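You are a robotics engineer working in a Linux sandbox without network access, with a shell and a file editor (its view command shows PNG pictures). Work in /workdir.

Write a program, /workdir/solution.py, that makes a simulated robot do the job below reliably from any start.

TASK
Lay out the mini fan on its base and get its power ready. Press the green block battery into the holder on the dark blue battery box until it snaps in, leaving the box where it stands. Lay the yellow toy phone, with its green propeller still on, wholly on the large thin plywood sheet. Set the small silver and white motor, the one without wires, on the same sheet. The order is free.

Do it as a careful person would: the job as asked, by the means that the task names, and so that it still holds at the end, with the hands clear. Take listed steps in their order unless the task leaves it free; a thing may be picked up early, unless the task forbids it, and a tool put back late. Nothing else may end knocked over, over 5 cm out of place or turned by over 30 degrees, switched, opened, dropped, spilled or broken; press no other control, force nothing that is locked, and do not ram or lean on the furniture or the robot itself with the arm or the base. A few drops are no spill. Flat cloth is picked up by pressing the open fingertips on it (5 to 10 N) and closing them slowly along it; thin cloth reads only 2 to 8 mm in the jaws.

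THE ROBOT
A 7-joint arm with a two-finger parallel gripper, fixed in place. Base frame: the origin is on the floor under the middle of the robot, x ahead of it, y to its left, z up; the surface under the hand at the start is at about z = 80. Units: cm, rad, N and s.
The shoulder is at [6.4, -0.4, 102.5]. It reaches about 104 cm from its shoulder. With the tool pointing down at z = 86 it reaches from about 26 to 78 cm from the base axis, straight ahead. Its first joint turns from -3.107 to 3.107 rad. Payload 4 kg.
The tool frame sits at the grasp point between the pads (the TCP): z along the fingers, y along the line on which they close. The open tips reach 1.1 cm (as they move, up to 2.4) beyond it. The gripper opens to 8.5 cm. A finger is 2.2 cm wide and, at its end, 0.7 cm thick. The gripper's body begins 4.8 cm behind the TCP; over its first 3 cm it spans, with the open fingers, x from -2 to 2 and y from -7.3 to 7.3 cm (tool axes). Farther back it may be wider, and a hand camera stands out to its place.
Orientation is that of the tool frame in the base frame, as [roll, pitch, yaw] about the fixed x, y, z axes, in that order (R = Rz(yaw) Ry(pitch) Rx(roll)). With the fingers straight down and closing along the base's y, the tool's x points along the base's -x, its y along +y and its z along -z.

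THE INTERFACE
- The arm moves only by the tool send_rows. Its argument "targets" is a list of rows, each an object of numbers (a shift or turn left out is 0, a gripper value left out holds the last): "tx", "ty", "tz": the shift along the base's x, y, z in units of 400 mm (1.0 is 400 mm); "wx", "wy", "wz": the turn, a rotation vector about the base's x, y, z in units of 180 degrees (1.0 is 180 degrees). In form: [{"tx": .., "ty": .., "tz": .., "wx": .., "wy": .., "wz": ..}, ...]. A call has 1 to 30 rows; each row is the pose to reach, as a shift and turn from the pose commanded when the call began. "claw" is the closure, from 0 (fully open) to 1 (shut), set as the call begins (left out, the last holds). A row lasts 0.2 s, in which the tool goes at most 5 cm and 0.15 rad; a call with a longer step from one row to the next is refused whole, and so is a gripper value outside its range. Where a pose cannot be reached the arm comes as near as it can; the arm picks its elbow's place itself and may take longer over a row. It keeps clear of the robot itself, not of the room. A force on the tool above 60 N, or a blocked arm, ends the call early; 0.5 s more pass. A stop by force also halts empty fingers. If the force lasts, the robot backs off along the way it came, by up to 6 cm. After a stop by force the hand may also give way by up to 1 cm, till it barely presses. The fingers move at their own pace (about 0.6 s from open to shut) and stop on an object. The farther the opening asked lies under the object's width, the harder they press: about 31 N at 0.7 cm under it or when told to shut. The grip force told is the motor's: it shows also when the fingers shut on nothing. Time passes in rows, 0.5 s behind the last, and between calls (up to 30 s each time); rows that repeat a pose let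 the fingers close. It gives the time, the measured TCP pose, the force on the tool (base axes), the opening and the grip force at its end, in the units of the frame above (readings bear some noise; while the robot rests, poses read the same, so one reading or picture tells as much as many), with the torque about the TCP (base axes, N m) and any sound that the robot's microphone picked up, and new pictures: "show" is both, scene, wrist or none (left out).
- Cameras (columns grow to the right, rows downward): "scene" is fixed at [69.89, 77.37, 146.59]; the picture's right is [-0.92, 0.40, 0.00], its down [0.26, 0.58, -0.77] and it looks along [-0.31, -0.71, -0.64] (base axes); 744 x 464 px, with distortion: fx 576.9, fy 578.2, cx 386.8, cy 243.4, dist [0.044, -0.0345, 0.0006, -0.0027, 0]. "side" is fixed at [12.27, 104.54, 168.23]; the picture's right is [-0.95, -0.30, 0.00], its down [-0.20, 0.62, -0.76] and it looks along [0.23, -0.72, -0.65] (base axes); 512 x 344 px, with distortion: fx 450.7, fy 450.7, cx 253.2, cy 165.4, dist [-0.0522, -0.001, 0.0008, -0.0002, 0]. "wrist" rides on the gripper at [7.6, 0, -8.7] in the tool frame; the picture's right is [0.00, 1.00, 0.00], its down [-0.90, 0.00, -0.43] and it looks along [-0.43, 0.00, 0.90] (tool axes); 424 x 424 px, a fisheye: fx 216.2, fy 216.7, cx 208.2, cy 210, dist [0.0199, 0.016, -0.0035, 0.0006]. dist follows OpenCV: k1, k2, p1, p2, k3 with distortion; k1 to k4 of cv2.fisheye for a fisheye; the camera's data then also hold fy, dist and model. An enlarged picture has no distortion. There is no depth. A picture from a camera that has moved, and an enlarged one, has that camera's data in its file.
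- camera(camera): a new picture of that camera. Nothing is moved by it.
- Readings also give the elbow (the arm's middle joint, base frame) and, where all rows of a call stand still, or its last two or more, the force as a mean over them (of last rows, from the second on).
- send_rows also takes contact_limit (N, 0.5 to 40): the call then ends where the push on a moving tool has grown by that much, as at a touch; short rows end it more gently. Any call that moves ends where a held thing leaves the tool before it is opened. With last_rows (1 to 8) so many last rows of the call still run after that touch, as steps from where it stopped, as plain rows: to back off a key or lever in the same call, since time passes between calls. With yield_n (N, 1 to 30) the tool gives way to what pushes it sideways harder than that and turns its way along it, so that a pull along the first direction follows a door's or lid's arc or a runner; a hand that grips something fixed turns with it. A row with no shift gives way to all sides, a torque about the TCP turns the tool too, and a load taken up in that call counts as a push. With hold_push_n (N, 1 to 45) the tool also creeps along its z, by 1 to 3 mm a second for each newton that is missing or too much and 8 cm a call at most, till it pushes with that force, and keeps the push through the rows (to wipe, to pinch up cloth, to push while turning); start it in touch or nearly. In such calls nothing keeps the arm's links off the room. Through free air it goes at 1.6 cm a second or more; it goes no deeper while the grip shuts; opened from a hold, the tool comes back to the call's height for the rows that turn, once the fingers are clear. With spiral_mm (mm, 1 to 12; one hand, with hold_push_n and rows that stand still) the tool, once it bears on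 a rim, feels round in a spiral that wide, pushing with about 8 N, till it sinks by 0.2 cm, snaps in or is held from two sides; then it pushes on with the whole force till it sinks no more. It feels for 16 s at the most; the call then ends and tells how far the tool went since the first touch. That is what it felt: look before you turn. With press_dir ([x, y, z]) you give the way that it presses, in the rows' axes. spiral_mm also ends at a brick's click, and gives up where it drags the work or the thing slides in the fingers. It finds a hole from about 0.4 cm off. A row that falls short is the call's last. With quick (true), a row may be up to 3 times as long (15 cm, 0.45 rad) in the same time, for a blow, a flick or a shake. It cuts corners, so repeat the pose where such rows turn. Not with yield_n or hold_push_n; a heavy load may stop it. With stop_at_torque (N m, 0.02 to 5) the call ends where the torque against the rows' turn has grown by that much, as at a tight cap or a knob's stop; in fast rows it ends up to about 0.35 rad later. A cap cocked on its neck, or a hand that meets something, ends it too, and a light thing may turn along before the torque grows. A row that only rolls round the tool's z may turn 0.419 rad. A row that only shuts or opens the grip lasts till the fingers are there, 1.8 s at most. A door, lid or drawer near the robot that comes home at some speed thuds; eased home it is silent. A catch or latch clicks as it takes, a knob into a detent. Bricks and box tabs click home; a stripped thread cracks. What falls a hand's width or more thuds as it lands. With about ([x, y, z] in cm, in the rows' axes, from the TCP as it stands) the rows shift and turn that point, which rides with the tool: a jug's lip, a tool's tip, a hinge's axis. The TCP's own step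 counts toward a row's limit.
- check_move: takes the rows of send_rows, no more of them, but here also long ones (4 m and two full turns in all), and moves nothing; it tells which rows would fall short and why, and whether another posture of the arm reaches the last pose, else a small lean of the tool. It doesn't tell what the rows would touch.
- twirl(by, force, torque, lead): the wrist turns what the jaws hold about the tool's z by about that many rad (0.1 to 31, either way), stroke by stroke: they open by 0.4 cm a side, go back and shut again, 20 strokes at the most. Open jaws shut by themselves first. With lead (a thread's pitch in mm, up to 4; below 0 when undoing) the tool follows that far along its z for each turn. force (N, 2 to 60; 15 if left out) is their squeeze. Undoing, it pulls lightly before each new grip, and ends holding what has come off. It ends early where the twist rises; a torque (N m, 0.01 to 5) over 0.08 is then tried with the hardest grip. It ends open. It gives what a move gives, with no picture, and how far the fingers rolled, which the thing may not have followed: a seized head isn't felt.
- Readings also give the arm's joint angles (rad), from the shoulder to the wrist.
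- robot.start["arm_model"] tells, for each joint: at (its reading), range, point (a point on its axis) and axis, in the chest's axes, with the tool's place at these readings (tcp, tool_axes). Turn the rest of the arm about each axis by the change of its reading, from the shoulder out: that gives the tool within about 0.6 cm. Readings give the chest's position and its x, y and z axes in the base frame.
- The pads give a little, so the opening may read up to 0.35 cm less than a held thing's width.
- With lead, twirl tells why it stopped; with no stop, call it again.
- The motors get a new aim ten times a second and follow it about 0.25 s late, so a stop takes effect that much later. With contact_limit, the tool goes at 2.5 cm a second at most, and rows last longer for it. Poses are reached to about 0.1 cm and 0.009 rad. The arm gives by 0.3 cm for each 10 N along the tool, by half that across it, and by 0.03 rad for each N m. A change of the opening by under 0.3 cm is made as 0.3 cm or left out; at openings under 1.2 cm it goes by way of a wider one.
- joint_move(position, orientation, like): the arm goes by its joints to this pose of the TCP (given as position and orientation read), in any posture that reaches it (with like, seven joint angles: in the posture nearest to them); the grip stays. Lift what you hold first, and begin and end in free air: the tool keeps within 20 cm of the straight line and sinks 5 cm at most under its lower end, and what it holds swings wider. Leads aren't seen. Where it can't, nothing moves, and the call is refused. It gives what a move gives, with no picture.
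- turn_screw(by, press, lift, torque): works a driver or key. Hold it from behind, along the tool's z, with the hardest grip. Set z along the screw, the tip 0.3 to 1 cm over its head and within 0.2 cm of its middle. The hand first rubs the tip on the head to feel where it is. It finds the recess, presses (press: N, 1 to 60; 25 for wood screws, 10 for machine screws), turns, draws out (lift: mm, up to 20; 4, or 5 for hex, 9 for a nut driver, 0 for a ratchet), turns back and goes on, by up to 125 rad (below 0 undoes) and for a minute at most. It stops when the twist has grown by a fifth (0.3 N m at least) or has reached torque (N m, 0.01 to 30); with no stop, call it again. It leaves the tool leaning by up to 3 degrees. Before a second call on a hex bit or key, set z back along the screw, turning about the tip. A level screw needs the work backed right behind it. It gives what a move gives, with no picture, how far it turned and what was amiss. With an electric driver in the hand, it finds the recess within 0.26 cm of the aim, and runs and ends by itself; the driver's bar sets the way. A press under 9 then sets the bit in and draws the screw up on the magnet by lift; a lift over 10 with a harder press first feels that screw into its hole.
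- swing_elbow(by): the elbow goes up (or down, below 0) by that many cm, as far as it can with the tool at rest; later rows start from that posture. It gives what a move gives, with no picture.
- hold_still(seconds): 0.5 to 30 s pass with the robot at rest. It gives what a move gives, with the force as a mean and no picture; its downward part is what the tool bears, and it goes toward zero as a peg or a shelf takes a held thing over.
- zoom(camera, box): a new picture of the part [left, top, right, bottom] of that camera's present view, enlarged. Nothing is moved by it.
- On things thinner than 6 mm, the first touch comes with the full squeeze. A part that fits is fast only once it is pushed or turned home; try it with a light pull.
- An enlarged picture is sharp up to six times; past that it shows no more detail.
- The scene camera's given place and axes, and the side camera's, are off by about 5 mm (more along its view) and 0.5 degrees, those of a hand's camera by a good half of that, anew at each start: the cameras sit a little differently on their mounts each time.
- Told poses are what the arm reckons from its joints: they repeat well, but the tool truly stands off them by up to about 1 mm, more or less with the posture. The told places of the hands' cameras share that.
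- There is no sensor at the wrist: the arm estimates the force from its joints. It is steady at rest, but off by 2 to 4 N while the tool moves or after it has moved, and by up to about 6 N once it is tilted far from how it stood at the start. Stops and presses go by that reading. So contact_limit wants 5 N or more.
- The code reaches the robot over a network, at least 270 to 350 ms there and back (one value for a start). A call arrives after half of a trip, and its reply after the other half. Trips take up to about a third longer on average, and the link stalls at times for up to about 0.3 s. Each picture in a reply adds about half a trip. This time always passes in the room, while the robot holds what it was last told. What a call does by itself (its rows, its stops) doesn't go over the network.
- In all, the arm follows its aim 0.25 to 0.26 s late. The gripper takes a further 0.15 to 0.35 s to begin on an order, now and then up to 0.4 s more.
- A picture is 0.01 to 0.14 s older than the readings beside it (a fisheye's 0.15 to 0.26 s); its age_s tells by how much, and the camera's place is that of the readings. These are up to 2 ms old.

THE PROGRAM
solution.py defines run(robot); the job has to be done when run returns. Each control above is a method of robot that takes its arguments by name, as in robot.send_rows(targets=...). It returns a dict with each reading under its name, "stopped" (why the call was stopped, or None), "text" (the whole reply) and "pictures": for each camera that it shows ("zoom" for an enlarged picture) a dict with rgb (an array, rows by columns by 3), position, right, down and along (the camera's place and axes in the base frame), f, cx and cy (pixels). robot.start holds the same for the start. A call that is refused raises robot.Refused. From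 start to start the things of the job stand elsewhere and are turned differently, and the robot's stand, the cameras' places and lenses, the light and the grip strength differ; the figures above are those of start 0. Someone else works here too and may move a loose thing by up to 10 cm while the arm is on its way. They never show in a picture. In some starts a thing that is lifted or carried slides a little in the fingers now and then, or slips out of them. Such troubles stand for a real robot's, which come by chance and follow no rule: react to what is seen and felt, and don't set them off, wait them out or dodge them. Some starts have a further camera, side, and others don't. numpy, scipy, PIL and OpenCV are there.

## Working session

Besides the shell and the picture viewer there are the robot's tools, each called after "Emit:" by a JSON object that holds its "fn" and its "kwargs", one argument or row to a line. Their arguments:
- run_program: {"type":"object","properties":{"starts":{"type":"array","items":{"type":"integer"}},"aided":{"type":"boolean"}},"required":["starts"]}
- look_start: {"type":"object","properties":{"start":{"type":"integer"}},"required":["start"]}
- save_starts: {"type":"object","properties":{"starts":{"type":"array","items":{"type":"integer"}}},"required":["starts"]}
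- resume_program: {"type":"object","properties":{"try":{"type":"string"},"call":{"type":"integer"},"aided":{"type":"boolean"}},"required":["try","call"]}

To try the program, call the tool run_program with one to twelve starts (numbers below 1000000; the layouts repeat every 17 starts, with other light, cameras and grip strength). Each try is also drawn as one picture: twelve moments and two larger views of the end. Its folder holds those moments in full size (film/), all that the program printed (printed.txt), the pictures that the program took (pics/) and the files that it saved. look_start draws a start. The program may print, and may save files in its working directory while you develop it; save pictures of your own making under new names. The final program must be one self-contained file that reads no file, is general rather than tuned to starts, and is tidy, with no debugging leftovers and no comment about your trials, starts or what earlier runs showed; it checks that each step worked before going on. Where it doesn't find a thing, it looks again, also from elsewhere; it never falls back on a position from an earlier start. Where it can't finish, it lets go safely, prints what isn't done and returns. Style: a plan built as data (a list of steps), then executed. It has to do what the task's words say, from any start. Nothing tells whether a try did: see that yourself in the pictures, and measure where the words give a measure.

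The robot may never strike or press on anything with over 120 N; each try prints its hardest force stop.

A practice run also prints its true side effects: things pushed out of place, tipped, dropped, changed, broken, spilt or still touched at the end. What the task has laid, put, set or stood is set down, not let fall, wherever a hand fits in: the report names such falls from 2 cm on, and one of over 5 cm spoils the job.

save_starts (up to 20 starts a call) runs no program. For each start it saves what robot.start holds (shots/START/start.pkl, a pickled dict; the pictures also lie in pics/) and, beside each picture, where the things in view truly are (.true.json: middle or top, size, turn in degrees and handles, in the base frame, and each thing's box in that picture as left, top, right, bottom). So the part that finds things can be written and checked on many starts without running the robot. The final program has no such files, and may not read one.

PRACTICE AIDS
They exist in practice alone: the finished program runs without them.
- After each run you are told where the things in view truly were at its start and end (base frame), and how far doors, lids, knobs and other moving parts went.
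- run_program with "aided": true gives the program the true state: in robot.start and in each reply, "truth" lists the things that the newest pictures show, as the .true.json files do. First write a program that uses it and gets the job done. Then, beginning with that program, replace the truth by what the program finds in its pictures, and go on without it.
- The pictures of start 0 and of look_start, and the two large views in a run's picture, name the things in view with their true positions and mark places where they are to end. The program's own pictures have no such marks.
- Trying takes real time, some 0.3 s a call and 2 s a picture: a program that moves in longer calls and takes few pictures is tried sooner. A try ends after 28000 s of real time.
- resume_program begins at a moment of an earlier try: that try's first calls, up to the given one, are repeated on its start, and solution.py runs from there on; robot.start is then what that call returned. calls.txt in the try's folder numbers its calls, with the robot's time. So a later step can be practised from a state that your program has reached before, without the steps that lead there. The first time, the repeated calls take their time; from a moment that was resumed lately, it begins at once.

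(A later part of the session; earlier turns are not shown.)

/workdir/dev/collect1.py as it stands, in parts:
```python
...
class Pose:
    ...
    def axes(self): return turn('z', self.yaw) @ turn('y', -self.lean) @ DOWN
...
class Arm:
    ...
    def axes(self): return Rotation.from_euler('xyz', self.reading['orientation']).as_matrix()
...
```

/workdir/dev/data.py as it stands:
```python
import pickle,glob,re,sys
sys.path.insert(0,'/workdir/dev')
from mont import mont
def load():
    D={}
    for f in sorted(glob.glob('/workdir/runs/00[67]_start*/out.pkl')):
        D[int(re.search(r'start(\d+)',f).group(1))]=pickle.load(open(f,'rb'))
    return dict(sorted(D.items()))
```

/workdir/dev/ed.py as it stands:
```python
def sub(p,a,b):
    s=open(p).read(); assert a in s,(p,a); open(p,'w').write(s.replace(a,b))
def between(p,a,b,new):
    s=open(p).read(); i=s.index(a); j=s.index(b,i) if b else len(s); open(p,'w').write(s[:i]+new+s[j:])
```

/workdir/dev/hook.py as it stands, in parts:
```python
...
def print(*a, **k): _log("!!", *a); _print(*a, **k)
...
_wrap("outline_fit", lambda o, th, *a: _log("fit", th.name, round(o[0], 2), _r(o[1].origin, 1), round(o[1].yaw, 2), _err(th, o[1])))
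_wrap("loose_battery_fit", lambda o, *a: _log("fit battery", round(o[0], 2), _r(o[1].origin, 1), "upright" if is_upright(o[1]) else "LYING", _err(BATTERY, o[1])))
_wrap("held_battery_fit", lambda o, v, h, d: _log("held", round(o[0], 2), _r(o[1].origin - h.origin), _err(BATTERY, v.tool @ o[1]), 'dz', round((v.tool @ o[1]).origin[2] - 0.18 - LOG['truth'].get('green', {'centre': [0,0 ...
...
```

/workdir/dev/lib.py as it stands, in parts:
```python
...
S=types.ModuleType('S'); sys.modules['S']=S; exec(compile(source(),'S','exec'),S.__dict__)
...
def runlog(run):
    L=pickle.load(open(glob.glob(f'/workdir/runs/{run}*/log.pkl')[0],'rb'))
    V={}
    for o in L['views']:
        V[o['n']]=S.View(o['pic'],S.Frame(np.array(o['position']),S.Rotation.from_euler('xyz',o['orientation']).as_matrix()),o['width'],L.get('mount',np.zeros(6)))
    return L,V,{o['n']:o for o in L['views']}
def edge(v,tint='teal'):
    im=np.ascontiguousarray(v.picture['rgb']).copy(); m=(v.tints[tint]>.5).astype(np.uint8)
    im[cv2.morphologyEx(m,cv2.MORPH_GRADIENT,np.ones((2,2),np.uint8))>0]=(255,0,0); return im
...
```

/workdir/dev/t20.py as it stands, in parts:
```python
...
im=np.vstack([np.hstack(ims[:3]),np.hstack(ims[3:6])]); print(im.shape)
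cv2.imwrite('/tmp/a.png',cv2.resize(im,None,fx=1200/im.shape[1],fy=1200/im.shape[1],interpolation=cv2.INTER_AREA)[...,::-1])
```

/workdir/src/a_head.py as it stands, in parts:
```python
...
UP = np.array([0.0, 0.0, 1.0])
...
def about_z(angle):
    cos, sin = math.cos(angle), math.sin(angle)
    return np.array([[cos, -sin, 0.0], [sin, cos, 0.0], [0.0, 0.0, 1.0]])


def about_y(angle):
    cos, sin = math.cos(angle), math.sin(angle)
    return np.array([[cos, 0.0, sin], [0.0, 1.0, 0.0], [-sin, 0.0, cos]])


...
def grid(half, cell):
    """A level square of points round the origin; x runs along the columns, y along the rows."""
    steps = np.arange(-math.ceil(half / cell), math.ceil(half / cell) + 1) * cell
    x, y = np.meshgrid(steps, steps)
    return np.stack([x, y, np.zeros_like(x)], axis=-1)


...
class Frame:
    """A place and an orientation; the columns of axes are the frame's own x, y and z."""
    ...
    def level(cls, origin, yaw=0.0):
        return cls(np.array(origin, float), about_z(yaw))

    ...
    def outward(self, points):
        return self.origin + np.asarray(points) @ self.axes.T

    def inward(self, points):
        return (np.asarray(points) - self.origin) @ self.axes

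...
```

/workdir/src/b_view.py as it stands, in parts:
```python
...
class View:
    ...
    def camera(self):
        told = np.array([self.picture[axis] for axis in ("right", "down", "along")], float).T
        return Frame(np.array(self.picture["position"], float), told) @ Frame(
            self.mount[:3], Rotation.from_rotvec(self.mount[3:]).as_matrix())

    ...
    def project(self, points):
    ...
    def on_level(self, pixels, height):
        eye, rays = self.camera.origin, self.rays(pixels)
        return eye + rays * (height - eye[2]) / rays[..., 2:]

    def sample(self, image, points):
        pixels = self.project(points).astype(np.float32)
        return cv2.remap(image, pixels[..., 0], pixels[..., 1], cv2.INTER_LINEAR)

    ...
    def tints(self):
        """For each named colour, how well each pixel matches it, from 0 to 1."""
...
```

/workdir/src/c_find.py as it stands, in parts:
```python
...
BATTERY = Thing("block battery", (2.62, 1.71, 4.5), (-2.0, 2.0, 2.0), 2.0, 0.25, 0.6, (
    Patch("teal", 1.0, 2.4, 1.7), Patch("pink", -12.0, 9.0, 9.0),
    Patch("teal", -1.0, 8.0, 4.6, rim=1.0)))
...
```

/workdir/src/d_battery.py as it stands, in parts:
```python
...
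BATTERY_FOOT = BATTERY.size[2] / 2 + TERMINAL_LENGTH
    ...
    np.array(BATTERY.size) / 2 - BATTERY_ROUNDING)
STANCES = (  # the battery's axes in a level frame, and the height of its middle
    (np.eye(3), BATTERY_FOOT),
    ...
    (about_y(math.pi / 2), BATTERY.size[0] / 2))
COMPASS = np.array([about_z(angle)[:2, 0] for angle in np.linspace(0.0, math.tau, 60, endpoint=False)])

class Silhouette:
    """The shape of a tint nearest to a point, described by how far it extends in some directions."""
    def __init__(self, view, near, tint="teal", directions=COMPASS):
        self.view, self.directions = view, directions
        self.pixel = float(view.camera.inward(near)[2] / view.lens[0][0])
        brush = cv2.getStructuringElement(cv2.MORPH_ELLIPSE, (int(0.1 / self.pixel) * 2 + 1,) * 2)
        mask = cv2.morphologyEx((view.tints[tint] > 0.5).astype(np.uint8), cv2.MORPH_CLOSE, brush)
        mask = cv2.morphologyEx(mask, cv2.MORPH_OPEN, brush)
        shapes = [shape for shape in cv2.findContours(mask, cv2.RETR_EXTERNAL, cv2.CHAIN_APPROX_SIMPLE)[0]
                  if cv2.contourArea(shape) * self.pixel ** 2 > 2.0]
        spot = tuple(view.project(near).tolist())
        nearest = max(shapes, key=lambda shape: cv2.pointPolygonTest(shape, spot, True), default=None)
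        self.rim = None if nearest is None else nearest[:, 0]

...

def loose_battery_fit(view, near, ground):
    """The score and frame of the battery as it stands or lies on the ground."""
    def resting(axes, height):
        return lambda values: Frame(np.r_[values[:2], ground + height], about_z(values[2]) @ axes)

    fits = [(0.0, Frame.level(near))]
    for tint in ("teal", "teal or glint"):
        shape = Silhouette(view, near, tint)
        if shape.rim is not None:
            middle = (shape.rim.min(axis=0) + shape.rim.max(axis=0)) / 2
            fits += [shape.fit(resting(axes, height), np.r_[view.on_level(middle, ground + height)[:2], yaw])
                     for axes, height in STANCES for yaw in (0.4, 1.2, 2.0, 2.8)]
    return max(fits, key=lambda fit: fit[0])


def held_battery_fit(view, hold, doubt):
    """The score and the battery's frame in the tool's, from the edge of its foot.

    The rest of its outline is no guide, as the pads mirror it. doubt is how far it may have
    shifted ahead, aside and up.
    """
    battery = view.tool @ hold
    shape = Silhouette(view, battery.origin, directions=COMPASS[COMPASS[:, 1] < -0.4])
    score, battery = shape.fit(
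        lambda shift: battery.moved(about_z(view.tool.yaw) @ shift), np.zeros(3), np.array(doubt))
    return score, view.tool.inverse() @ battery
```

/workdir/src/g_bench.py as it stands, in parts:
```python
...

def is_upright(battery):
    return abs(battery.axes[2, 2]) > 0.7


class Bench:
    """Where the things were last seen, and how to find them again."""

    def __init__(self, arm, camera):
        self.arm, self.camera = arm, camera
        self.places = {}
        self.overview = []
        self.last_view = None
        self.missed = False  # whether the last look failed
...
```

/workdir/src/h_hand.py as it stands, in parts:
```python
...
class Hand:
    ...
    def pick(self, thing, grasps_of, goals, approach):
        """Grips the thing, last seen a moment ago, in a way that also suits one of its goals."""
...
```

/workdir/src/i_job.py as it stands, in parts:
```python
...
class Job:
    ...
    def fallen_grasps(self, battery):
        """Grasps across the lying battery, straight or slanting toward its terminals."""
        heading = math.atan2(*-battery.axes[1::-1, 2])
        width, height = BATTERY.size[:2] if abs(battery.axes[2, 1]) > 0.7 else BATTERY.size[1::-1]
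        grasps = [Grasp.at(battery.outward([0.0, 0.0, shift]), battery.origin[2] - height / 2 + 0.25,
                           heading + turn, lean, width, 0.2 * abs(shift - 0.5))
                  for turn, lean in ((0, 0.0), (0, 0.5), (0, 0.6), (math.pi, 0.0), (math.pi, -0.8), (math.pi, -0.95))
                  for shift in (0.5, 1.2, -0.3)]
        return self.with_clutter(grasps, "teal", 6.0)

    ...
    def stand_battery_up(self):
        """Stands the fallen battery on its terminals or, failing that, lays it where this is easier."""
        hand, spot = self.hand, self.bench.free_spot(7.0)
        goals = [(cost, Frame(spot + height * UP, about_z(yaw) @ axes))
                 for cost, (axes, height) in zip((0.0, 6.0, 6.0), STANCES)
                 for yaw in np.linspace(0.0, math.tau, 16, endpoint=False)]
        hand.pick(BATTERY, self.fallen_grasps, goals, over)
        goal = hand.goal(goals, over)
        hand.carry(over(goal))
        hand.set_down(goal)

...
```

Emit:
{"fn": "run_program", "kwargs": {
  "starts": [3,4,9,13],
  "aided": true
}}

```text
start 3: the program ran to its end; ended at 93 s after 45 calls; force stops 0; side effects: battery tipped; picture: runs/012_start3/film.png
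truly, at the start (base frame, cm): battery box middle [73.9, 3.6, 81.3], turned 119.0 degrees; toy phone bottle middle [61.8, 29.7, 81.0], turned 87.0 degrees; plywood sheet middle [46.9, 55.5, 80.3], turned -17.0 degrees; spare motor middle [47.0, 20.8, 80.8], turned -90.0 degrees; rechargeable block battery middle [49.0, 8.0, 82.4], turned -90.0 degrees; ringed propeller middle [61.9, 21.6, 81.6], turned -90.0 degrees; stalked bottle cap middle [62.1, 23.6, 81.0], turned 89.0 degrees; wired motor middle [62.5, 7.7, 80.8], turned 90.0 degrees; white motor lead middle [61.4, 4.7, 80.9]
truly, at the end (base frame, cm): battery box middle [73.9, 3.6, 81.3], turned 119.0 degrees; toy phone bottle middle [61.8, 29.7, 81.0], turned 87.0 degrees; plywood sheet middle [46.9, 55.5, 80.3], turned -17.0 degrees; spare motor middle [47.0, 20.8, 80.8], turned -90.0 degrees; rechargeable block battery middle [51.3, 6.9, 80.8], turned -95.0 degrees; white motor lead middle [61.4, 4.7, 80.9]; wired motor middle [62.5, 7.7, 80.8], turned 90.0 degrees; blue motor lead middle [63.3, 4.4, 80.9]; ringed propeller middle [61.9, 21.6, 81.6], turned -90.0 degrees; pinwheel pin middle [61.9, 21.6, 81.6], turned to 0.0 degrees (shut 0.0, open 360.0); sawn pine block middle [65.0, -8.5, 81.0], turned 5.0 degrees; stalked bottle cap middle [62.1, 23.6, 81.0], turned 89.0 degrees; wood offcut middle [58.0, -14.0, 80.5], turned -75.0 degrees; battery box switch middle [75.0, 4.3, 83.0], slid to -0.0 (shut 0.0, open 0.8); notched wooden stick middle [69.8, 29.9, 80.9], turned -90.0 degrees; wood offcut middle [56.5, -23.0, 80.5], turned -35.0 degrees
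truly, parts that move: battery box switch slides from 0 (shut) to 8 (open) mm: -0 at the start, -0 to -0 on the way, -0 at the end; red push-in terminal turns from 0 (shut) to 90 (open) degrees: -0 at the start, -0 to -0 on the way, -0 at the end; black push-in terminal turns from 0 (shut) to 90 (open) degrees: -0 at the start, -0 to -0 on the way, -0 at the end; pinwheel pin turns from 0 (shut) to 360 (open) degrees: 0 at the start, 0 to 0 on the way, 0 at the end
Setback in 'put the battery into the holder': the block battery slipped out of the fingers
EXC Stop()

start 4: the program ran to its end; ended at 89 s after 45 calls; force stops 0; side effects: battery tipped; picture: runs/012_start4/film.png
truly, at the start (base frame, cm): battery box middle [61.6, 6.9, 81.3], turned 130.0 degrees; toy phone bottle middle [51.8, 29.7, 81.0], turned 87.0 degrees; plywood sheet middle [26.3, 53.7, 80.3], turned -53.0 degrees; spare motor middle [37.0, 20.8, 80.8], turned -90.0 degrees; stalked bottle cap middle [52.1, 23.6, 81.0], turned 89.0 degrees; ringed propeller middle [51.9, 21.6, 81.6], turned -90.0 degrees; rechargeable block battery middle [39.0, 8.0, 82.4], turned -90.0 degrees; notched wooden stick middle [59.8, 29.9, 80.9], turned -90.0 degrees; wired motor middle [52.5, 7.7, 80.8], turned 90.0 degrees
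truly, at the end (base frame, cm): battery box middle [61.6, 6.9, 81.3], turned 130.0 degrees; toy phone bottle middle [51.8, 29.7, 81.0], turned 87.0 degrees; plywood sheet middle [26.3, 53.7, 80.3], turned -53.0 degrees; spare motor middle [37.0, 20.8, 80.8], turned -90.0 degrees; rechargeable block battery middle [50.7, 6.9, 81.9], turned -84.0 degrees; white motor lead middle [51.5, 4.7, 80.9]; wired motor middle [52.5, 7.7, 80.8], turned -57.0 degrees; blue motor lead middle [53.4, 4.4, 80.9]; wired motor shaft middle [52.4, 9.5, 80.8], turned to -0.0 degrees (shut 0.0, open 360.0); white motor lead end middle [50.3, 2.1, 80.1], turned 19.0 degrees; blue motor lead end middle [54.2, 1.3, 80.1], turned 13.0 degrees; battery box switch middle [62.6, 7.7, 83.0], slid to -0.0 (shut 0.0, open 0.8); red push-in terminal middle [63.4, 9.6, 80.9], turned to 0.0 degrees (shut 0.0, open 90.0); black push-in terminal middle [64.6, 8.2, 80.9], turned to 0.0 degrees (shut 0.0, open 90.0); ringed propeller middle [51.9, 21.6, 81.6], turned -90.0 degrees; pinwheel pin middle [51.9, 21.6, 81.6], turned to 0.0 degrees (shut 0.0, open 360.0)
truly, parts that move: middle second parts cabinet drawer slides from 0 (shut) to 125 (open) mm: 0 at the start, 0 to 0 on the way, 0 at the end; battery box switch slides from 0 (shut) to 8 (open) mm: -0 at the start, -0 to -0 on the way, -0 at the end; red push-in terminal turns from 0 (shut) to 90 (open) degrees: 0 at the start, 0 to 0 on the way, 0 at the end; black push-in terminal turns from 0 (shut) to 90 (open) degrees: 0 at the start, 0 to 0 on the way, 0 at the end; white spare motor shaft turns from 0 (shut) to 360 (open) degrees: -0 at the start, -0 to -0 on the way, -0 at the end; wired motor shaft turns from 0 (shut) to 360 (open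) degrees: -0 at the start, -0 to -0 on the way, -0 at the end; pinwheel pin turns from 0 (shut) to 360 (open) degrees: 0 at the start, 0 to 0 on the way, 0 at the end
Setback in 'put the battery into the holder': the block battery slipped out of the fingers
EXC Stop()

start 9: the program ran to its end; ended at 112 s after 59 calls; force stops 0; side effects: battery tipped; picture: runs/012_start9/film.png
truly, at the start (base frame, cm): battery box middle [72.7, 4.6, 81.3], turned 79.0 degrees; toy phone bottle middle [61.8, 34.7, 81.0], turned 87.0 degrees; plywood sheet middle [44.6, 44.8, 80.3], turned 29.0 degrees; spare motor middle [47.0, 25.8, 80.8], turned -90.0 degrees; rechargeable block battery middle [49.0, 13.0, 82.4], turned -90.0 degrees; white motor lead middle [61.4, 9.7, 80.9]; wired motor middle [62.5, 12.7, 80.8], turned 90.0 degrees; ringed propeller middle [61.9, 26.6, 81.6], turned -90.0 degrees; blue motor lead middle [63.3, 9.4, 80.9]; stalked bottle cap middle [62.1, 28.6, 81.0], turned 89.0 degrees; wood offcut middle [58.0, -9.0, 80.5], turned -75.0 degrees; sawn pine block middle [65.0, -3.5, 81.0], turned 5.0 degrees; battery box switch middle [74.0, 4.3, 83.0], slid to -0.0 (shut 0.0, open 0.8); notched wooden stick middle [69.8, 34.9, 80.9], turned -90.0 degrees; red push-in terminal middle [76.0, 4.8, 80.9], turned to -0.0 degrees (shut 0.0, open 90.0); black push-in terminal middle [75.6, 3.1, 80.9], turned to 0.0 degrees (shut 0.0, open 90.0)
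truly, at the end (base frame, cm): battery box middle [72.7, 4.6, 81.3], turned 79.0 degrees; toy phone bottle middle [61.8, 34.7, 81.0], turned 87.0 degrees; plywood sheet middle [44.6, 44.8, 80.3], turned 29.0 degrees; spare motor middle [47.0, 25.8, 80.8], turned -90.0 degrees; rechargeable block battery middle [46.0, 13.2, 80.8], turned -99.0 degrees; white motor lead middle [61.4, 9.7, 80.9]; white motor lead end middle [60.2, 7.1, 80.1], turned 26.0 degrees; wired motor middle [62.5, 12.7, 80.8], turned 90.0 degrees; wired motor shaft middle [62.5, 14.5, 80.7], turned to 0.0 degrees (shut 0.0, open 360.0); blue motor lead middle [63.3, 9.4, 80.9]; blue motor lead end middle [64.2, 6.3, 80.1], turned 174.0 degrees; ringed propeller middle [61.9, 26.6, 81.6], turned -90.0 degrees; pinwheel pin middle [61.9, 26.6, 81.6], turned to 0.0 degrees (shut 0.0, open 360.0); stalked bottle cap middle [62.1, 28.6, 81.0], turned 89.0 degrees; sawn pine block middle [65.0, -3.5, 81.0], turned 5.0 degrees; wood offcut middle [58.0, -9.0, 80.5], turned -75.0 degrees
truly, parts that move: battery box switch slides from 0 (shut) to 8 (open) mm: -0 at the start, -0 to -0 on the way, -0 at the end; red push-in terminal turns from 0 (shut) to 90 (open) degrees: -0 at the start, -0 to -0 on the way, -0 at the end; black push-in terminal turns from 0 (shut) to 90 (open) degrees: 0 at the start, 0 to 0 on the way, 0 at the end; wired motor shaft turns from 0 (shut) to 360 (open) degrees: 0 at the start, 0 to 0 on the way, 0 at the end; pinwheel pin turns from 0 (shut) to 360 (open) degrees: 0 at the start, 0 to 0 on the way, 0 at the end
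Setback in 'put the battery into the holder': stopped in row 2: the held thing left the tool; the commanded pose is now the measured one
Setback in 'put the battery into the holder': stopped in row 2: the held thing left the tool; the commanded pose is now the measured one
EXC Stop()

start 13: the program ran to its end; ended at 93 s after 45 calls; force stops 0; side effects: battery tipped; picture: runs/012_start13/film.png
truly, at the start (base frame, cm): battery box middle [70.0, 7.7, 81.3], turned 178.0 degrees; toy phone bottle middle [56.8, 29.7, 81.0], turned 87.0 degrees; plywood sheet middle [34.5, 56.6, 80.3], turned -68.0 degrees; spare motor middle [42.0, 20.8, 80.8], turned -90.0 degrees; rechargeable block battery middle [44.0, 8.0, 82.4], turned -90.0 degrees; ringed propeller middle [56.9, 21.7, 81.6], turned -90.0 degrees; wired motor middle [57.5, 7.7, 80.8], turned 90.0 degrees; stalked bottle cap middle [57.1, 23.6, 81.0], turned 89.0 degrees; notched wooden stick middle [64.8, 29.9, 80.9], turned -90.0 degrees; sawn pine block middle [60.0, -8.5, 81.0], turned 5.0 degrees; wood offcut middle [53.0, -14.0, 80.5], turned -75.0 degrees; push-on toy wheel middle [87.1, 14.7, 105.5], turned -90.0 degrees; push-on toy wheel middle [87.1, 18.7, 105.5], turned -90.0 degrees; bottle top middle [87.1, 25.4, 113.5], turned -90.0 degrees; ringed propeller middle [87.6, 27.4, 105.4], turned -90.0 degrees; aa battery middle [88.7, 8.3, 113.6], turned 0.0 degrees
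truly, at the end (base frame, cm): battery box middle [70.0, 7.7, 81.3], turned 178.0 degrees; toy phone bottle middle [56.8, 29.7, 81.0], turned 87.0 degrees; plywood sheet middle [34.5, 56.6, 80.3], turned -68.0 degrees; spare motor middle [42.0, 20.8, 80.8], turned -90.0 degrees; rechargeable block battery middle [44.9, 7.8, 80.8], turned -92.0 degrees; white motor lead middle [56.4, 4.8, 80.9]; wired motor middle [57.5, 7.7, 80.8], turned 90.0 degrees; blue motor lead middle [58.3, 4.4, 80.9]; ringed propeller middle [56.9, 21.7, 81.6], turned -90.0 degrees; stalked bottle cap middle [57.1, 23.6, 81.0], turned 89.0 degrees; sawn pine block middle [60.0, -8.5, 81.0], turned 5.0 degrees; wood offcut middle [53.0, -14.0, 80.5], turned -75.0 degrees; notched wooden stick middle [64.8, 29.9, 80.9], turned -90.0 degrees; wood offcut middle [51.5, -23.0, 80.5], turned -35.0 degrees; rechargeable block battery middle [72.3, -9.5, 80.8], turned -78.0 degrees; wood offcut middle [62.5, -22.0, 80.4], turned 5.0 degrees
truly, parts that move: battery box switch slides from 0 (shut) to 8 (open) mm: -0 at the start, -0 to -0 on the way, -0 at the end; red push-in terminal turns from 0 (shut) to 90 (open) degrees: 0 at the start, 0 to 0 on the way, 0 at the end; black push-in terminal turns from 0 (shut) to 90 (open) degrees: -0 at the start, -0 to -0 on the way, -0 at the end
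Setback in 'put the battery into the holder': the block battery slipped out of the fingers
EXC Stop()
```

```bash
cd /workdir && for s in 4 9; do echo "== $s"; grep -v '^  \|^Trace\|^Stop\|^$' runs/012_start$s/log.txt | cut -c1-150; done; cat > dev/t24.py <<'EOF'
from lib import *
ims=[]
for s in (3,4,9,13):
    L,V,O=runlog(f'012_start{s}')
    ns=[n for n in V if any(f[0]=='loose_battery_fit' for f in O[n].get('fits',[]))][-3:]
    for n in ns:
        im=np.ascontiguousarray(V[n].picture['rgb']).copy(); f=max(O[n]['fits'],key=lambda f:f[2]); b=S.Frame(f[3],f[4])
        for p in V[n].project(b.outward(S.BATTERY_CORNERS)): cv2.circle(im,tuple(int(x) for x in p),2,(255,0,0),-1)
        cv2.putText(im,f'{s} {n} {f[2]:.2f}',(5,25),0,.8,(255,255,255),2)
        ims.append(cv2.resize(im,(330,330),interpolation=cv2.INTER_AREA))
cv2.imwrite('/tmp/a.png',np.hstack([np.vstack(ims[i:i+3]) for i in range(0,12,3)])[...,::-1])
EOF
cd dev && python t24.py
```

```text
== 4
[ 19  45] calib [0.035, 0.085, -0.065, -0.004, 0.003, 0.0] 80.01 back 93.0
[ 21  49] fit battery box 0.65 [61.6, 6.9, 82.6] 2.26 err [0.01, -0.02] yaw -0.5 tilt 0
[ 21  49]   seat fit 0.0 [0.0, 0.0, 0.0]
[ 23  54] fit battery 0.92 [39.0, 8.0, 82.6] upright err [0.04, -0.0] yaw 0.2 tilt 0
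[ 25  58] fit battery 0.92 [39.0, 8.0, 82.6] upright err [-0.0, -0.0] yaw -0.3 tilt 0
[ 27  60] fit battery 0.93 [39.0, 8.0, 82.6] upright err [0.0, -0.02] yaw 0.4 tilt 0
[ 30  66]   felt -0.05 z 84.71 F [-0.0, 2.0, -2.0] 
[ 31  68] PICKED block battery [39.03, 7.99, 84.79] head -3.14 lean -0.0 w 2.59 F 41.5
[ 32  68] held 0.99 [0.01, -0.03, -0.0] err [0.02, 0.01] yaw 0.3 tilt 0 dz 0.01
[ 32  68] goal [60.75, 6.14, 86.16] head -2.45 lean -0.0
[ 34  72] DROP at 0.62
[ 35  74] !! Setback in 'put the battery into the holder': the block battery slipped out of the fingers
[ 39  78] fit battery box 0.64 [61.6, 6.9, 82.6] 2.26 err [0.01, -0.03] yaw -0.5 tilt 0
[ 39  78]   seat fit 0.0 [0.0, 0.0, 0.0]
[ 41  80] fit battery 0.67 [50.7, 6.9, 80.9] LYING err [-0.02, -0.03] yaw 84.0 tilt 55
[ 43  84] fit battery 0.0 [50.7, 6.9, 82.0] upright err [-0.02, -0.03] yaw 84.0 tilt 55
[ 45  88] fit battery 0.58 [50.6, 6.7, 80.9] LYING err [-0.09, -0.17] yaw 84.0 tilt 55
[ 45  88] Traceback (most recent call last):
<run_path>.Stop
[ 45  88] end; real 78
== 9
[ 19  47] calib [-0.276, 0.151, 0.325, 0.003, 0.002, -0.004] 80.0 back 103.0
[ 21  51] fit battery box 0.64 [72.7, 4.6, 82.6] 1.37 err [0.05, 0.01] yaw -0.3 tilt 0
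[ 21  51]   seat fit 0.0 [0.0, 0.0, 0.0]
[ 23  56] fit battery 0.94 [49.0, 13.0, 82.6] upright err [0.0, 0.03] yaw 0.2 tilt 0
[ 25  59] fit battery 0.92 [49.0, 13.0, 82.6] upright err [-0.02, 0.04] yaw -0.2 tilt 0
[ 27  60] fit battery 0.94 [49.0, 13.1, 82.6] upright err [0.01, 0.05] yaw 0.1 tilt 0
[ 30  67]   felt -0.01 z 84.74 F [-1.0, -1.0, 2.0] 
[ 31  69] PICKED block battery [49.03, 13.07, 84.75] head -3.14 lean -0.0 w 2.58 F 39.9
[ 32  69] held 0.99 [-0.02, -0.04, -0.0] err [-0.01, 0.0] yaw 0.1 tilt 0 dz -0.0
[ 32  69] goal [71.66, 4.79, 86.12] head 2.95 lean -0.0
[ 33  71]    rows 2 [49.05, 13.04, 89.58] F [-1.0, -1.0, -1.0] w 0.0  stopped in row 2: the held thing left the tool; the commanded pose is now the me
[ 33  71] !! Setback in 'put the battery into the holder': stopped in row 2: the held thing left the tool; the commanded pose is now the measured one
[ 37  76] fit battery box 0.65 [72.7, 4.6, 82.6] 1.37 err [0.01, 0.03] yaw -0.2 tilt 0
[ 37  76]   seat fit 0.0 [0.0, 0.0, 0.0]
[ 39  80] fit battery 0.93 [49.1, 13.1, 82.6] upright err [0.03, 0.09] yaw -0.6 tilt 0
[ 41  82] fit battery 0.93 [49.1, 13.1, 82.6] upright err [-0.01, 0.06] yaw 0.1 tilt 0
[ 43  84] fit battery 0.93 [49.1, 13.1, 82.6] upright err [-0.03, 0.09] yaw -0.3 tilt 0
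[ 46  90]   felt 0.03 z 84.78 F [1.0, 0.0, 2.0] 
[ 47  92] PICKED block battery [49.1, 13.07, 84.79] head 3.12 lean 0.0 w 2.58 F 39.7
[ 48  92] held 0.99 [0.03, -0.06, -0.0] err [0.0, 0.02] yaw -0.1 tilt 0 dz -0.0
[ 48  92] goal [71.57, 4.8, 86.16] head 2.95 lean 0.0
[ 49  94]    rows 2 [49.08, 13.04, 89.66] F [0.0, -1.0, -1.0] w 0.0  stopped in row 2: the held thing left the tool; the commanded pose is now the mea
[ 49  94] !! Setback in 'put the battery into the holder': stopped in row 2: the held thing left the tool; the commanded pose is now the measured one
[ 53 100] fit battery box 0.65 [72.7, 4.6, 82.6] 1.38 err [0.02, 0.01] yaw -0.2 tilt 0
[ 53 100]   seat fit 0.0 [0.0, 0.0, 0.0]
[ 55 103] fit battery 0.83 [45.7, 13.4, 80.9] LYING err [-0.26, 0.16] yaw -81.0 tilt 90
[ 57 107] fit battery 0.88 [45.9, 13.3, 80.9] LYING err [-0.11, 0.12] yaw -81.0 tilt 90
[ 59 111] fit battery 0.87 [45.8, 13.3, 80.9] LYING err [-0.23, 0.15] yaw -81.0 tilt 90
[ 59 111] Traceback (most recent call last):
<run_path>.Stop
[ 59 111] end; real 98
```

View /tmp/a.png

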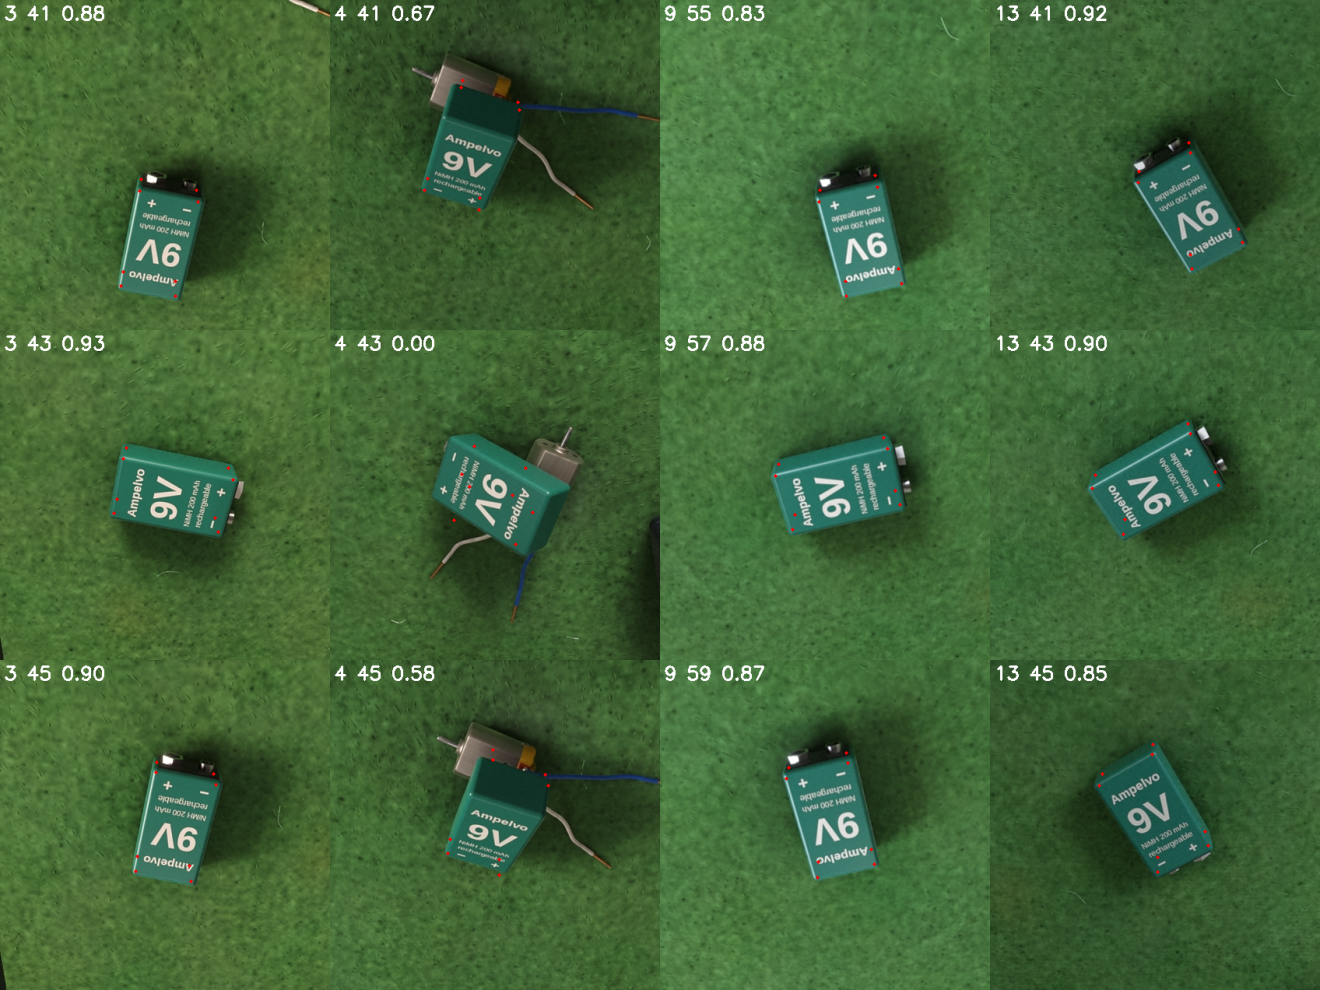

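```bash
cd /workdir && python - <<'EOF'
import sys; sys.path.insert(0,'dev')
from ed import *
p='src/d_battery.py'
between(p,'STANCES = (','COMPASS =','''UPRIGHT, ON_FACE, ON_EDGE = np.eye(3), np.roll(np.eye(3), 1, axis=0), about_y(math.pi / 2)
PROPPED = tuple(about_y(pitch) @ ON_FACE for pitch in (-1.05, -0.7, -0.35, 0.35, 0.7, 1.05))
''')
between(p,'def loose_battery_fit','def held_battery_fit','''def resting(stance, ground, place):
    """The battery's frame in a stance on the ground, at a place given as x, y and yaw."""
    height = BATTERY_FOOT if stance is UPRIGHT else np.abs(stance[2]) @ BATTERY.size / 2
    return Frame(np.r_[place[:2], ground + height], about_z(place[2]) @ stance)


def is_upright(battery):
    return battery.axes[2, 2] > 0.95


def right_way_round(view, battery):
    """The fallen battery's frame, turned if need be so that its terminals are at its -z end."""
    facing = math.copysign(1.0, battery.inward(view.camera.origin)[2])
    end = battery.outward(grid(0.3, 0.05) * [3.2, 1.0, 1.0] + facing * (BATTERY.size[2] / 2 + 0.15) * UP)
    plain = view.sample(np.maximum(view.tints["mat"], view.tints["teal"]), end).mean() > 0.75
    return battery if plain == (facing > 0) else replace(battery, axes=battery.axes @ about_y(math.pi))


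def loose_battery_fit(view, near, ground):
    """The score and frame of the battery as it stands, lies or leans on something."""
    shapes = [Silhouette(view, near, tint) for tint in ("teal", "teal or glint")]
    score, battery = 0.0, Frame.level(near)
    for stances, discount in (((UPRIGHT, ON_FACE, ON_EDGE), 0.0), (PROPPED, 0.2)):
        for shape, stance, yaw in itertools.product(shapes, stances, (0.4, 1.2, 2.0, 2.8)):
            if shape.rim is not None and score < 1.0 - discount:
                middle = (shape.rim.min(axis=0) + shape.rim.max(axis=0)) / 2
                fit = shape.fit(partial(resting, stance, ground), np.r_[view.on_level(middle, ground + 1.6)[:2], yaw])
                if fit[0] - discount > score:
                    score, battery = fit[0] - discount, fit[1]
    return score, battery if is_upright(battery) else right_way_round(view, battery)


''')
p='src/g_bench.py'
between(p,'def is_upright','class Bench','')
p='src/i_job.py'
between(p,'        goals = [(cost, Frame(spot','        hand.pick(BATTERY, self.fallen','''        goals = [(cost, resting(stance, spot[2], [*spot[:2], yaw]))
                 for cost, stance in ((0.0, UPRIGHT), (6.0, ON_FACE), (6.0, ON_EDGE))
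                 for yaw in np.linspace(0.0, math.tau, 16, endpoint=False)]
''')
sub(p,'''BATTERY.size[:2] if abs(battery.axes[2, 1]) > 0.7 else BATTERY.size[1::-1]''','''BATTERY.size[1::-1] if abs(battery.axes[2, 0]) > 0.7 else BATTERY.size[:2]''')
EOF
cat > dev/t24.py <<'EOF'
from lib import *
ims=[]
for s in (3,4,9,13):
    L,V,O=runlog(f'012_start{s}')
    ns=[n for n in V if any(f[0]=='loose_battery_fit' for f in O[n].get('fits',[]))][-3:]
    for n in ns:
        v=V[n]; im=np.ascontiguousarray(v.picture['rgb']).copy(); f=max(O[n]['fits'],key=lambda f:f[2]); t0=time.time()
        sc,b=S.loose_battery_fit(v,f[3],80.0); dt=time.time()-t0
        facing=np.sign(b.inward(v.camera.origin)[2]); end=b.outward(S.grid(0.3,0.05)*[3.2,1,1]+facing*2.4*S.UP)
        pl=v.sample(np.maximum(v.tints['mat'],v.tints['teal']),end).mean()
        print(s,n,round(sc,2),b.origin,b.axes[:,2],'plain',round(float(pl),2),round(dt,2),O[n]['truth']['green']['centre'])
        for p in v.project(b.outward(S.BATTERY_CORNERS)): cv2.circle(im,tuple(int(x) for x in p),2,(255,0,0),-1)
        cv2.circle(im,tuple(int(x) for x in v.project(b.outward([0,0,-2.6]))),6,(255,255,0),2)
        ims.append(cv2.resize(im[60:400,60:400],(220,220),interpolation=cv2.INTER_AREA))
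cv2.imwrite('/tmp/a.png',np.hstack([np.vstack(ims[i:i+3]) for i in range(0,12,3)])[...,::-1])
EOF
cd dev && python t24.py
```

```text
3 41 0.87 [51.13  6.97 80.86] [-1.    0.08  0.  ] plain 0.3 0.23 [51.3, 6.9, 80.8]
3 43 0.93 [51.18  6.94 80.86] [-1.    0.08  0.  ] plain 1.0 0.21 [51.3, 6.9, 80.8]
3 45 0.9 [51.11  6.99 80.86] [-1.    0.09  0.  ] plain 0.27 0.19 [51.3, 6.9, 80.8]
4 41 0.66 [50.68  6.87 80.86] [-1.   -0.05  0.  ] plain 0.21 0.49 [50.7, 6.9, 81.9]
4 43 0.0 [50.68  6.87 82.01] [0. 0. 1.] plain 0.79 0.63 [50.7, 6.9, 81.9]
4 45 0.56 [50.6   6.73 80.86] [-1.    0.02  0.  ] plain 0.28 0.52 [50.7, 6.9, 81.9]
9 55 0.81 [45.74 13.36 80.86] [-0.99  0.14  0.  ] plain 0.28 0.21 [46.0, 13.2, 80.8]
9 57 0.88 [45.89 13.32 80.86] [-0.99  0.16  0.  ] plain 0.39 0.21 [46.0, 13.2, 80.8]
9 59 0.86 [45.77 13.35 80.86] [-0.99  0.14  0.  ] plain 0.31 0.19 [46.0, 13.2, 80.8]
13 41 0.92 [44.66  7.83 80.86] [-1.    0.03  0.  ] plain 0.35 0.2 [44.9, 7.8, 80.8]
13 43 0.92 [44.7   7.81 80.86] [-1.    0.04  0.  ] plain 0.39 0.23 [44.9, 7.8, 80.8]
13 45 0.87 [44.7   7.83 80.86] [-1.    0.03  0.  ] plain 0.97 0.22 [44.9, 7.8, 80.8]
```

View /tmp/a.png

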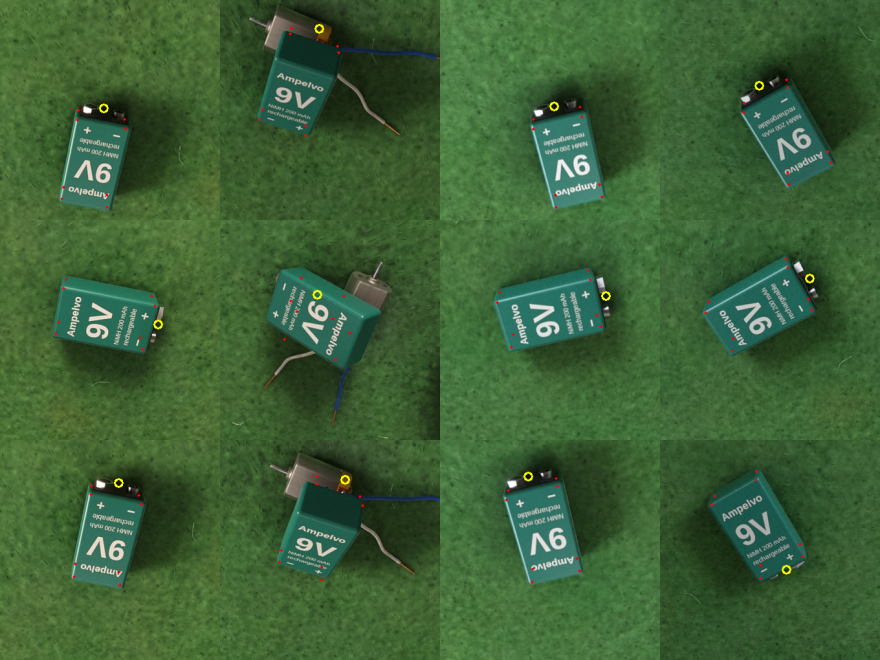

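```bash
cd /workdir && cat > dev/t25.py <<'EOF'
from lib import *
from functools import partial
L,V,O=runlog('012_start4'); ims=[]
for n in (41,43,45):
    v=V[n]; near=np.array([50.7,6.9,82]); sh=S.Silhouette(v,near)
    middle=(sh.rim.min(0)+sh.rim.max(0))/2
    for st in (S.ON_FACE,)+S.PROPPED:
        f=max([sh.fit(partial(S.resting,st,80.),np.r_[v.on_level(middle,81.6)[:2],y]) for y in (.4,1.2,2,2.8)],key=lambda f:f[0])
        print(n,round(f[0],2),f[1].origin,f[1].axes[:,2],end=' | ')
    print()
    def fr(p): return S.Frame(p[:3],S.Rotation.from_rotvec(p[3:]).as_matrix())
    f=max([sh.fit(fr,np.r_[near,S.Rotation.from_matrix(S.about_z(y)@st).as_rotvec()]) for y in (.4,1.2,2,2.8) for st in S.PROPPED],key=lambda f:f[0])
    print('free',f[0],f[1].origin,f[1].axes.ravel())
    ims.append(edge(v))
print(O[45]['truth']['green'])
cv2.imwrite('/tmp/a.png',np.hstack(ims)[...,::-1])
EOF
cd dev && python t25.py
```

```text
41 0.68 [50.68  6.87 80.86] [-1.   -0.05  0.  ] | 41 0.69 [51.18  6.97 82.38] [-0.5  -0.01  0.87] | 41 0.73 [50.9   6.97 82.1 ] [0.76 0.07 0.64] | 41 0.72 [50.73  6.91 81.57] [0.94 0.07 0.34] | 41 0.72 [50.73  6.91 81.57] [-0.94 -0.07 -0.34] | 41 0.73 [50.9   6.97 82.1 ] [-0.76 -0.07 -0.64] | 41 0.69 [51.18  6.97 82.38] [ 0.5   0.01 -0.87] | 
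free 0.967277650996629 [50.9   6.97 82.28] [ 0.1  -0.56 -0.82 -0.99 -0.08 -0.07 -0.03  0.82 -0.57]
43 -0.63 [51.09  6.56 80.86] [-1.    0.07  0.  ] | 43 -0.58 [50.77  6.66 82.38] [ 0.48 -0.14  0.87] | 43 -0.33 [50.81  6.88 82.1 ] [0.76 0.03 0.64] | 43 -0.39 [50.98  6.78 81.57] [0.94 0.01 0.34] | 43 -0.39 [50.98  6.78 81.57] [-0.94 -0.   -0.34] | 43 -0.33 [50.81  6.88 82.1 ] [-0.76 -0.03 -0.64] | 43 -0.58 [50.77  6.66 82.38] [-0.48  0.14 -0.87] | 
free 0.6154525692656109 [50.18  8.41 87.86] [-0.89 -0.33 -0.32  0.   -0.7   0.72 -0.46  0.63  0.62]
45 0.58 [50.59  6.74 80.86] [ 1.   -0.01  0.  ] | 45 0.57 [51.28  6.85 82.38] [-0.11  0.48  0.87] | 45 0.68 [50.91  6.97 82.1 ] [0.76 0.07 0.64] | 45 0.71 [50.71  6.84 81.57] [0.94 0.05 0.34] | 45 0.71 [50.71  6.84 81.57] [-0.94 -0.05 -0.34] | 45 0.68 [50.91  6.97 82.1 ] [-0.76 -0.07 -0.64] | 45 0.36 [51.32  6.97 82.38] [ 0.49 -0.08 -0.87] | 
free 0.9161849298981154 [50.87  6.92 82.1 ] [ 0.11 -0.53 -0.84 -0.99 -0.1  -0.07 -0.05  0.84 -0.54]
{'name': 'rechargeable block battery', 'centre': [50.7, 6.9, 81.9], 'size': [2.6, 1.7, 4.8], 'yaw': -84.0, 'tilt': 55, 'foot_top_z': [79.8, 84.0]}
```

View /tmp/a.png

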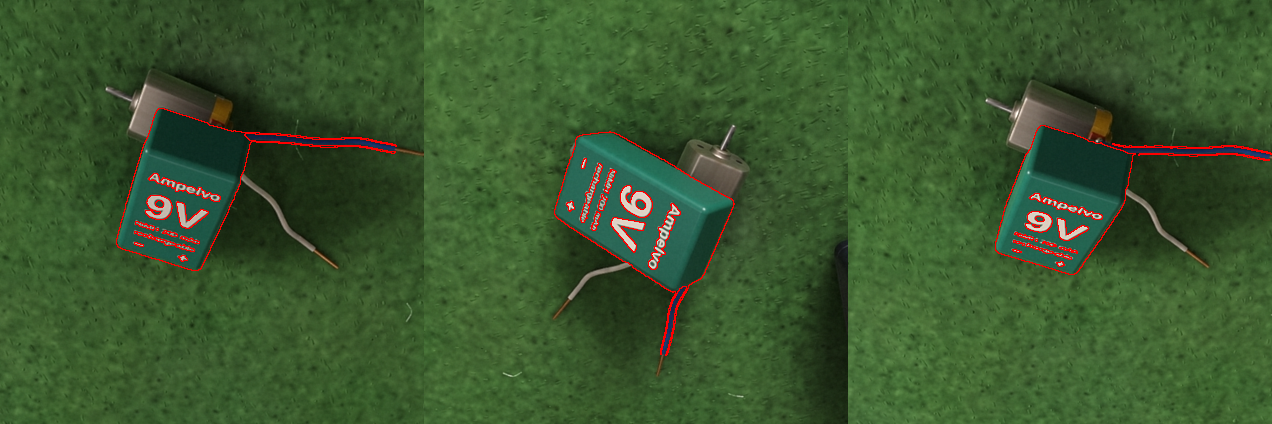

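```bash
cd /workdir && python - <<'EOF'
import sys; sys.path.insert(0,'dev')
from ed import *
p='src/d_battery.py'
sub(p,'PROPPED = tuple(about_y(pitch) @ ON_FACE for pitch in (-1.05, -0.7, -0.35, 0.35, 0.7, 1.05))','PROPPED = about_y(0.6) @ ON_FACE')
between(p,'        brush = cv2','        spot = tuple','''
        def brush(radius):
            return cv2.getStructuringElement(cv2.MORPH_ELLIPSE, (int(radius / self.pixel) * 2 + 1,) * 2)

        def outlines(mask):
            return cv2.findContours(mask, cv2.RETR_EXTERNAL, cv2.CHAIN_APPROX_SIMPLE)[0]

        solid = cv2.morphologyEx((view.tints[tint] > 0.5).astype(np.uint8), cv2.MORPH_CLOSE, brush(0.1))
        cv2.drawContours(solid, outlines(solid), -1, 1, cv2.FILLED)
        shapes = [shape for shape in outlines(cv2.morphologyEx(solid, cv2.MORPH_OPEN, brush(0.2)))
                  if cv2.contourArea(shape) * self.pixel ** 2 > 2.0]
''')
between(p,'def is_upright','def right_way_round','''def leaning(ground, values):
    """As resting, for a battery propped on something: three more values lift and tilt it."""
    battery = resting(PROPPED, ground, values)
    tilt = Rotation.from_rotvec([*values[4:], 0.0]).as_matrix()
    return Frame(battery.origin + values[3] * UP, tilt @ battery.axes)


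def is_upright(battery):
    return battery.axes[2, 2] > 0.95


''')
between(p,'def loose_battery_fit','def held_battery_fit','''def loose_battery_fit(view, near, ground):
    """The score and frame of the battery as it stands, lies or leans on something."""
    shapes = [Silhouette(view, near, tint) for tint in ("teal", "teal or glint")]
    guesses = [(shape, view.on_level((shape.rim.min(axis=0) + shape.rim.max(axis=0)) / 2, ground + 1.6)[:2])
               for shape in shapes if shape.rim is not None]
    fits = [(0.0, Frame.level(near))] + [
        shape.fit(partial(resting, stance, ground), np.r_[spot, yaw])
        for shape, spot in guesses for stance in (UPRIGHT, ON_FACE, ON_EDGE) for yaw in (0.4, 1.2, 2.0, 2.8)]
    if max(score for score, _ in fits) < 0.72:
        for (shape, spot), yaw in itertools.product(guesses, range(6)):
            score, battery = shape.fit(partial(leaning, ground), np.r_[spot, yaw, 0.0, 0.0, 0.0],
                                       np.array([math.inf] * 3 + [0.15, 0.2, 0.2]))
            if 0.17 < abs(battery.axes[2, 2]) < 0.95:
                fits.append((score - 0.2, battery))
    score, battery = max(fits, key=lambda fit: fit[0])
    return score, battery if is_upright(battery) else right_way_round(view, battery)


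''')
EOF
cd dev && python t24.py && cat t10.py
```

```text
3 41 0.77 [51.33  7.   81.94] [ 0.91 -0.05  0.42] plain 0.95 0.35 [51.3, 6.9, 80.8]
3 43 0.94 [51.17  6.94 80.86] [-1.    0.08  0.  ] plain 1.0 0.19 [51.3, 6.9, 80.8]
3 45 0.87 [51.11  6.98 80.86] [-1.    0.09  0.  ] plain 0.27 0.16 [51.3, 6.9, 80.8]
4 41 0.76 [50.88  6.98 82.19] [0.83 0.07 0.56] plain 1.0 0.34 [50.7, 6.9, 81.9]
4 43 0.75 [50.78  7.02 82.28] [0.82 0.06 0.57] plain 0.98 0.39 [50.7, 6.9, 81.9]
4 45 0.75 [50.9   6.95 82.19] [0.84 0.07 0.55] plain 1.0 0.35 [50.7, 6.9, 81.9]
9 55 0.73 [45.69 13.37 80.86] [-0.99  0.14  0.  ] plain 0.27 0.16 [46.0, 13.2, 80.8]
9 57 0.89 [45.89 13.33 80.86] [-0.99  0.15  0.  ] plain 0.4 0.2 [46.0, 13.2, 80.8]
9 59 0.85 [45.8  13.35 80.86] [-0.99  0.13  0.  ] plain 0.31 0.18 [46.0, 13.2, 80.8]
13 41 0.85 [44.62  7.88 80.86] [-1.    0.02  0.  ] plain 0.34 0.16 [44.9, 7.8, 80.8]
13 43 0.94 [44.7   7.81 80.86] [-1.    0.04  0.  ] plain 0.39 0.18 [44.9, 7.8, 80.8]
13 45 0.88 [44.7   7.83 80.86] [-1.    0.03  0.  ] plain 0.96 0.21 [44.9, 7.8, 80.8]
from lib import *
D=load(); R=[]
for s,(out,T) in D.items():
    for o in out:
        if o['tag'] not in ('battery',): continue
        t0=time.time()
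        v=mkview(o,s); fr=truth(T,'rechargeable block battery')
        sc,f=S.loose_battery_fit(v,fr.origin+[.5,-.4,0],80+M0[s][6])
        R.append([s,*(f.origin-fr.origin),np.degrees(S.wrap(2*(f.yaw-fr.yaw))/2),sc,time.time()-t0])
print(np.array(R).T)
for s,(out,T) in D.items():
    o=[o for o in out if o['tag']=='phone'][0]; v=mkview(o,s); fr=truth(T,'toy phone bottle')
    o=[o for o in out if o['tag']=='sheet'][0]; v2=mkview(o,s); f2=truth(T,'plywood sheet')
    print(s,round(S.loose_battery_fit(v,fr.outward([8.6,0,0]),80)[0],2), round(S.outline_fit(S.MOTOR_ON_SHEET,v2,f2.origin+[0,0,1.1],8)[0],2),end=' | ')
```

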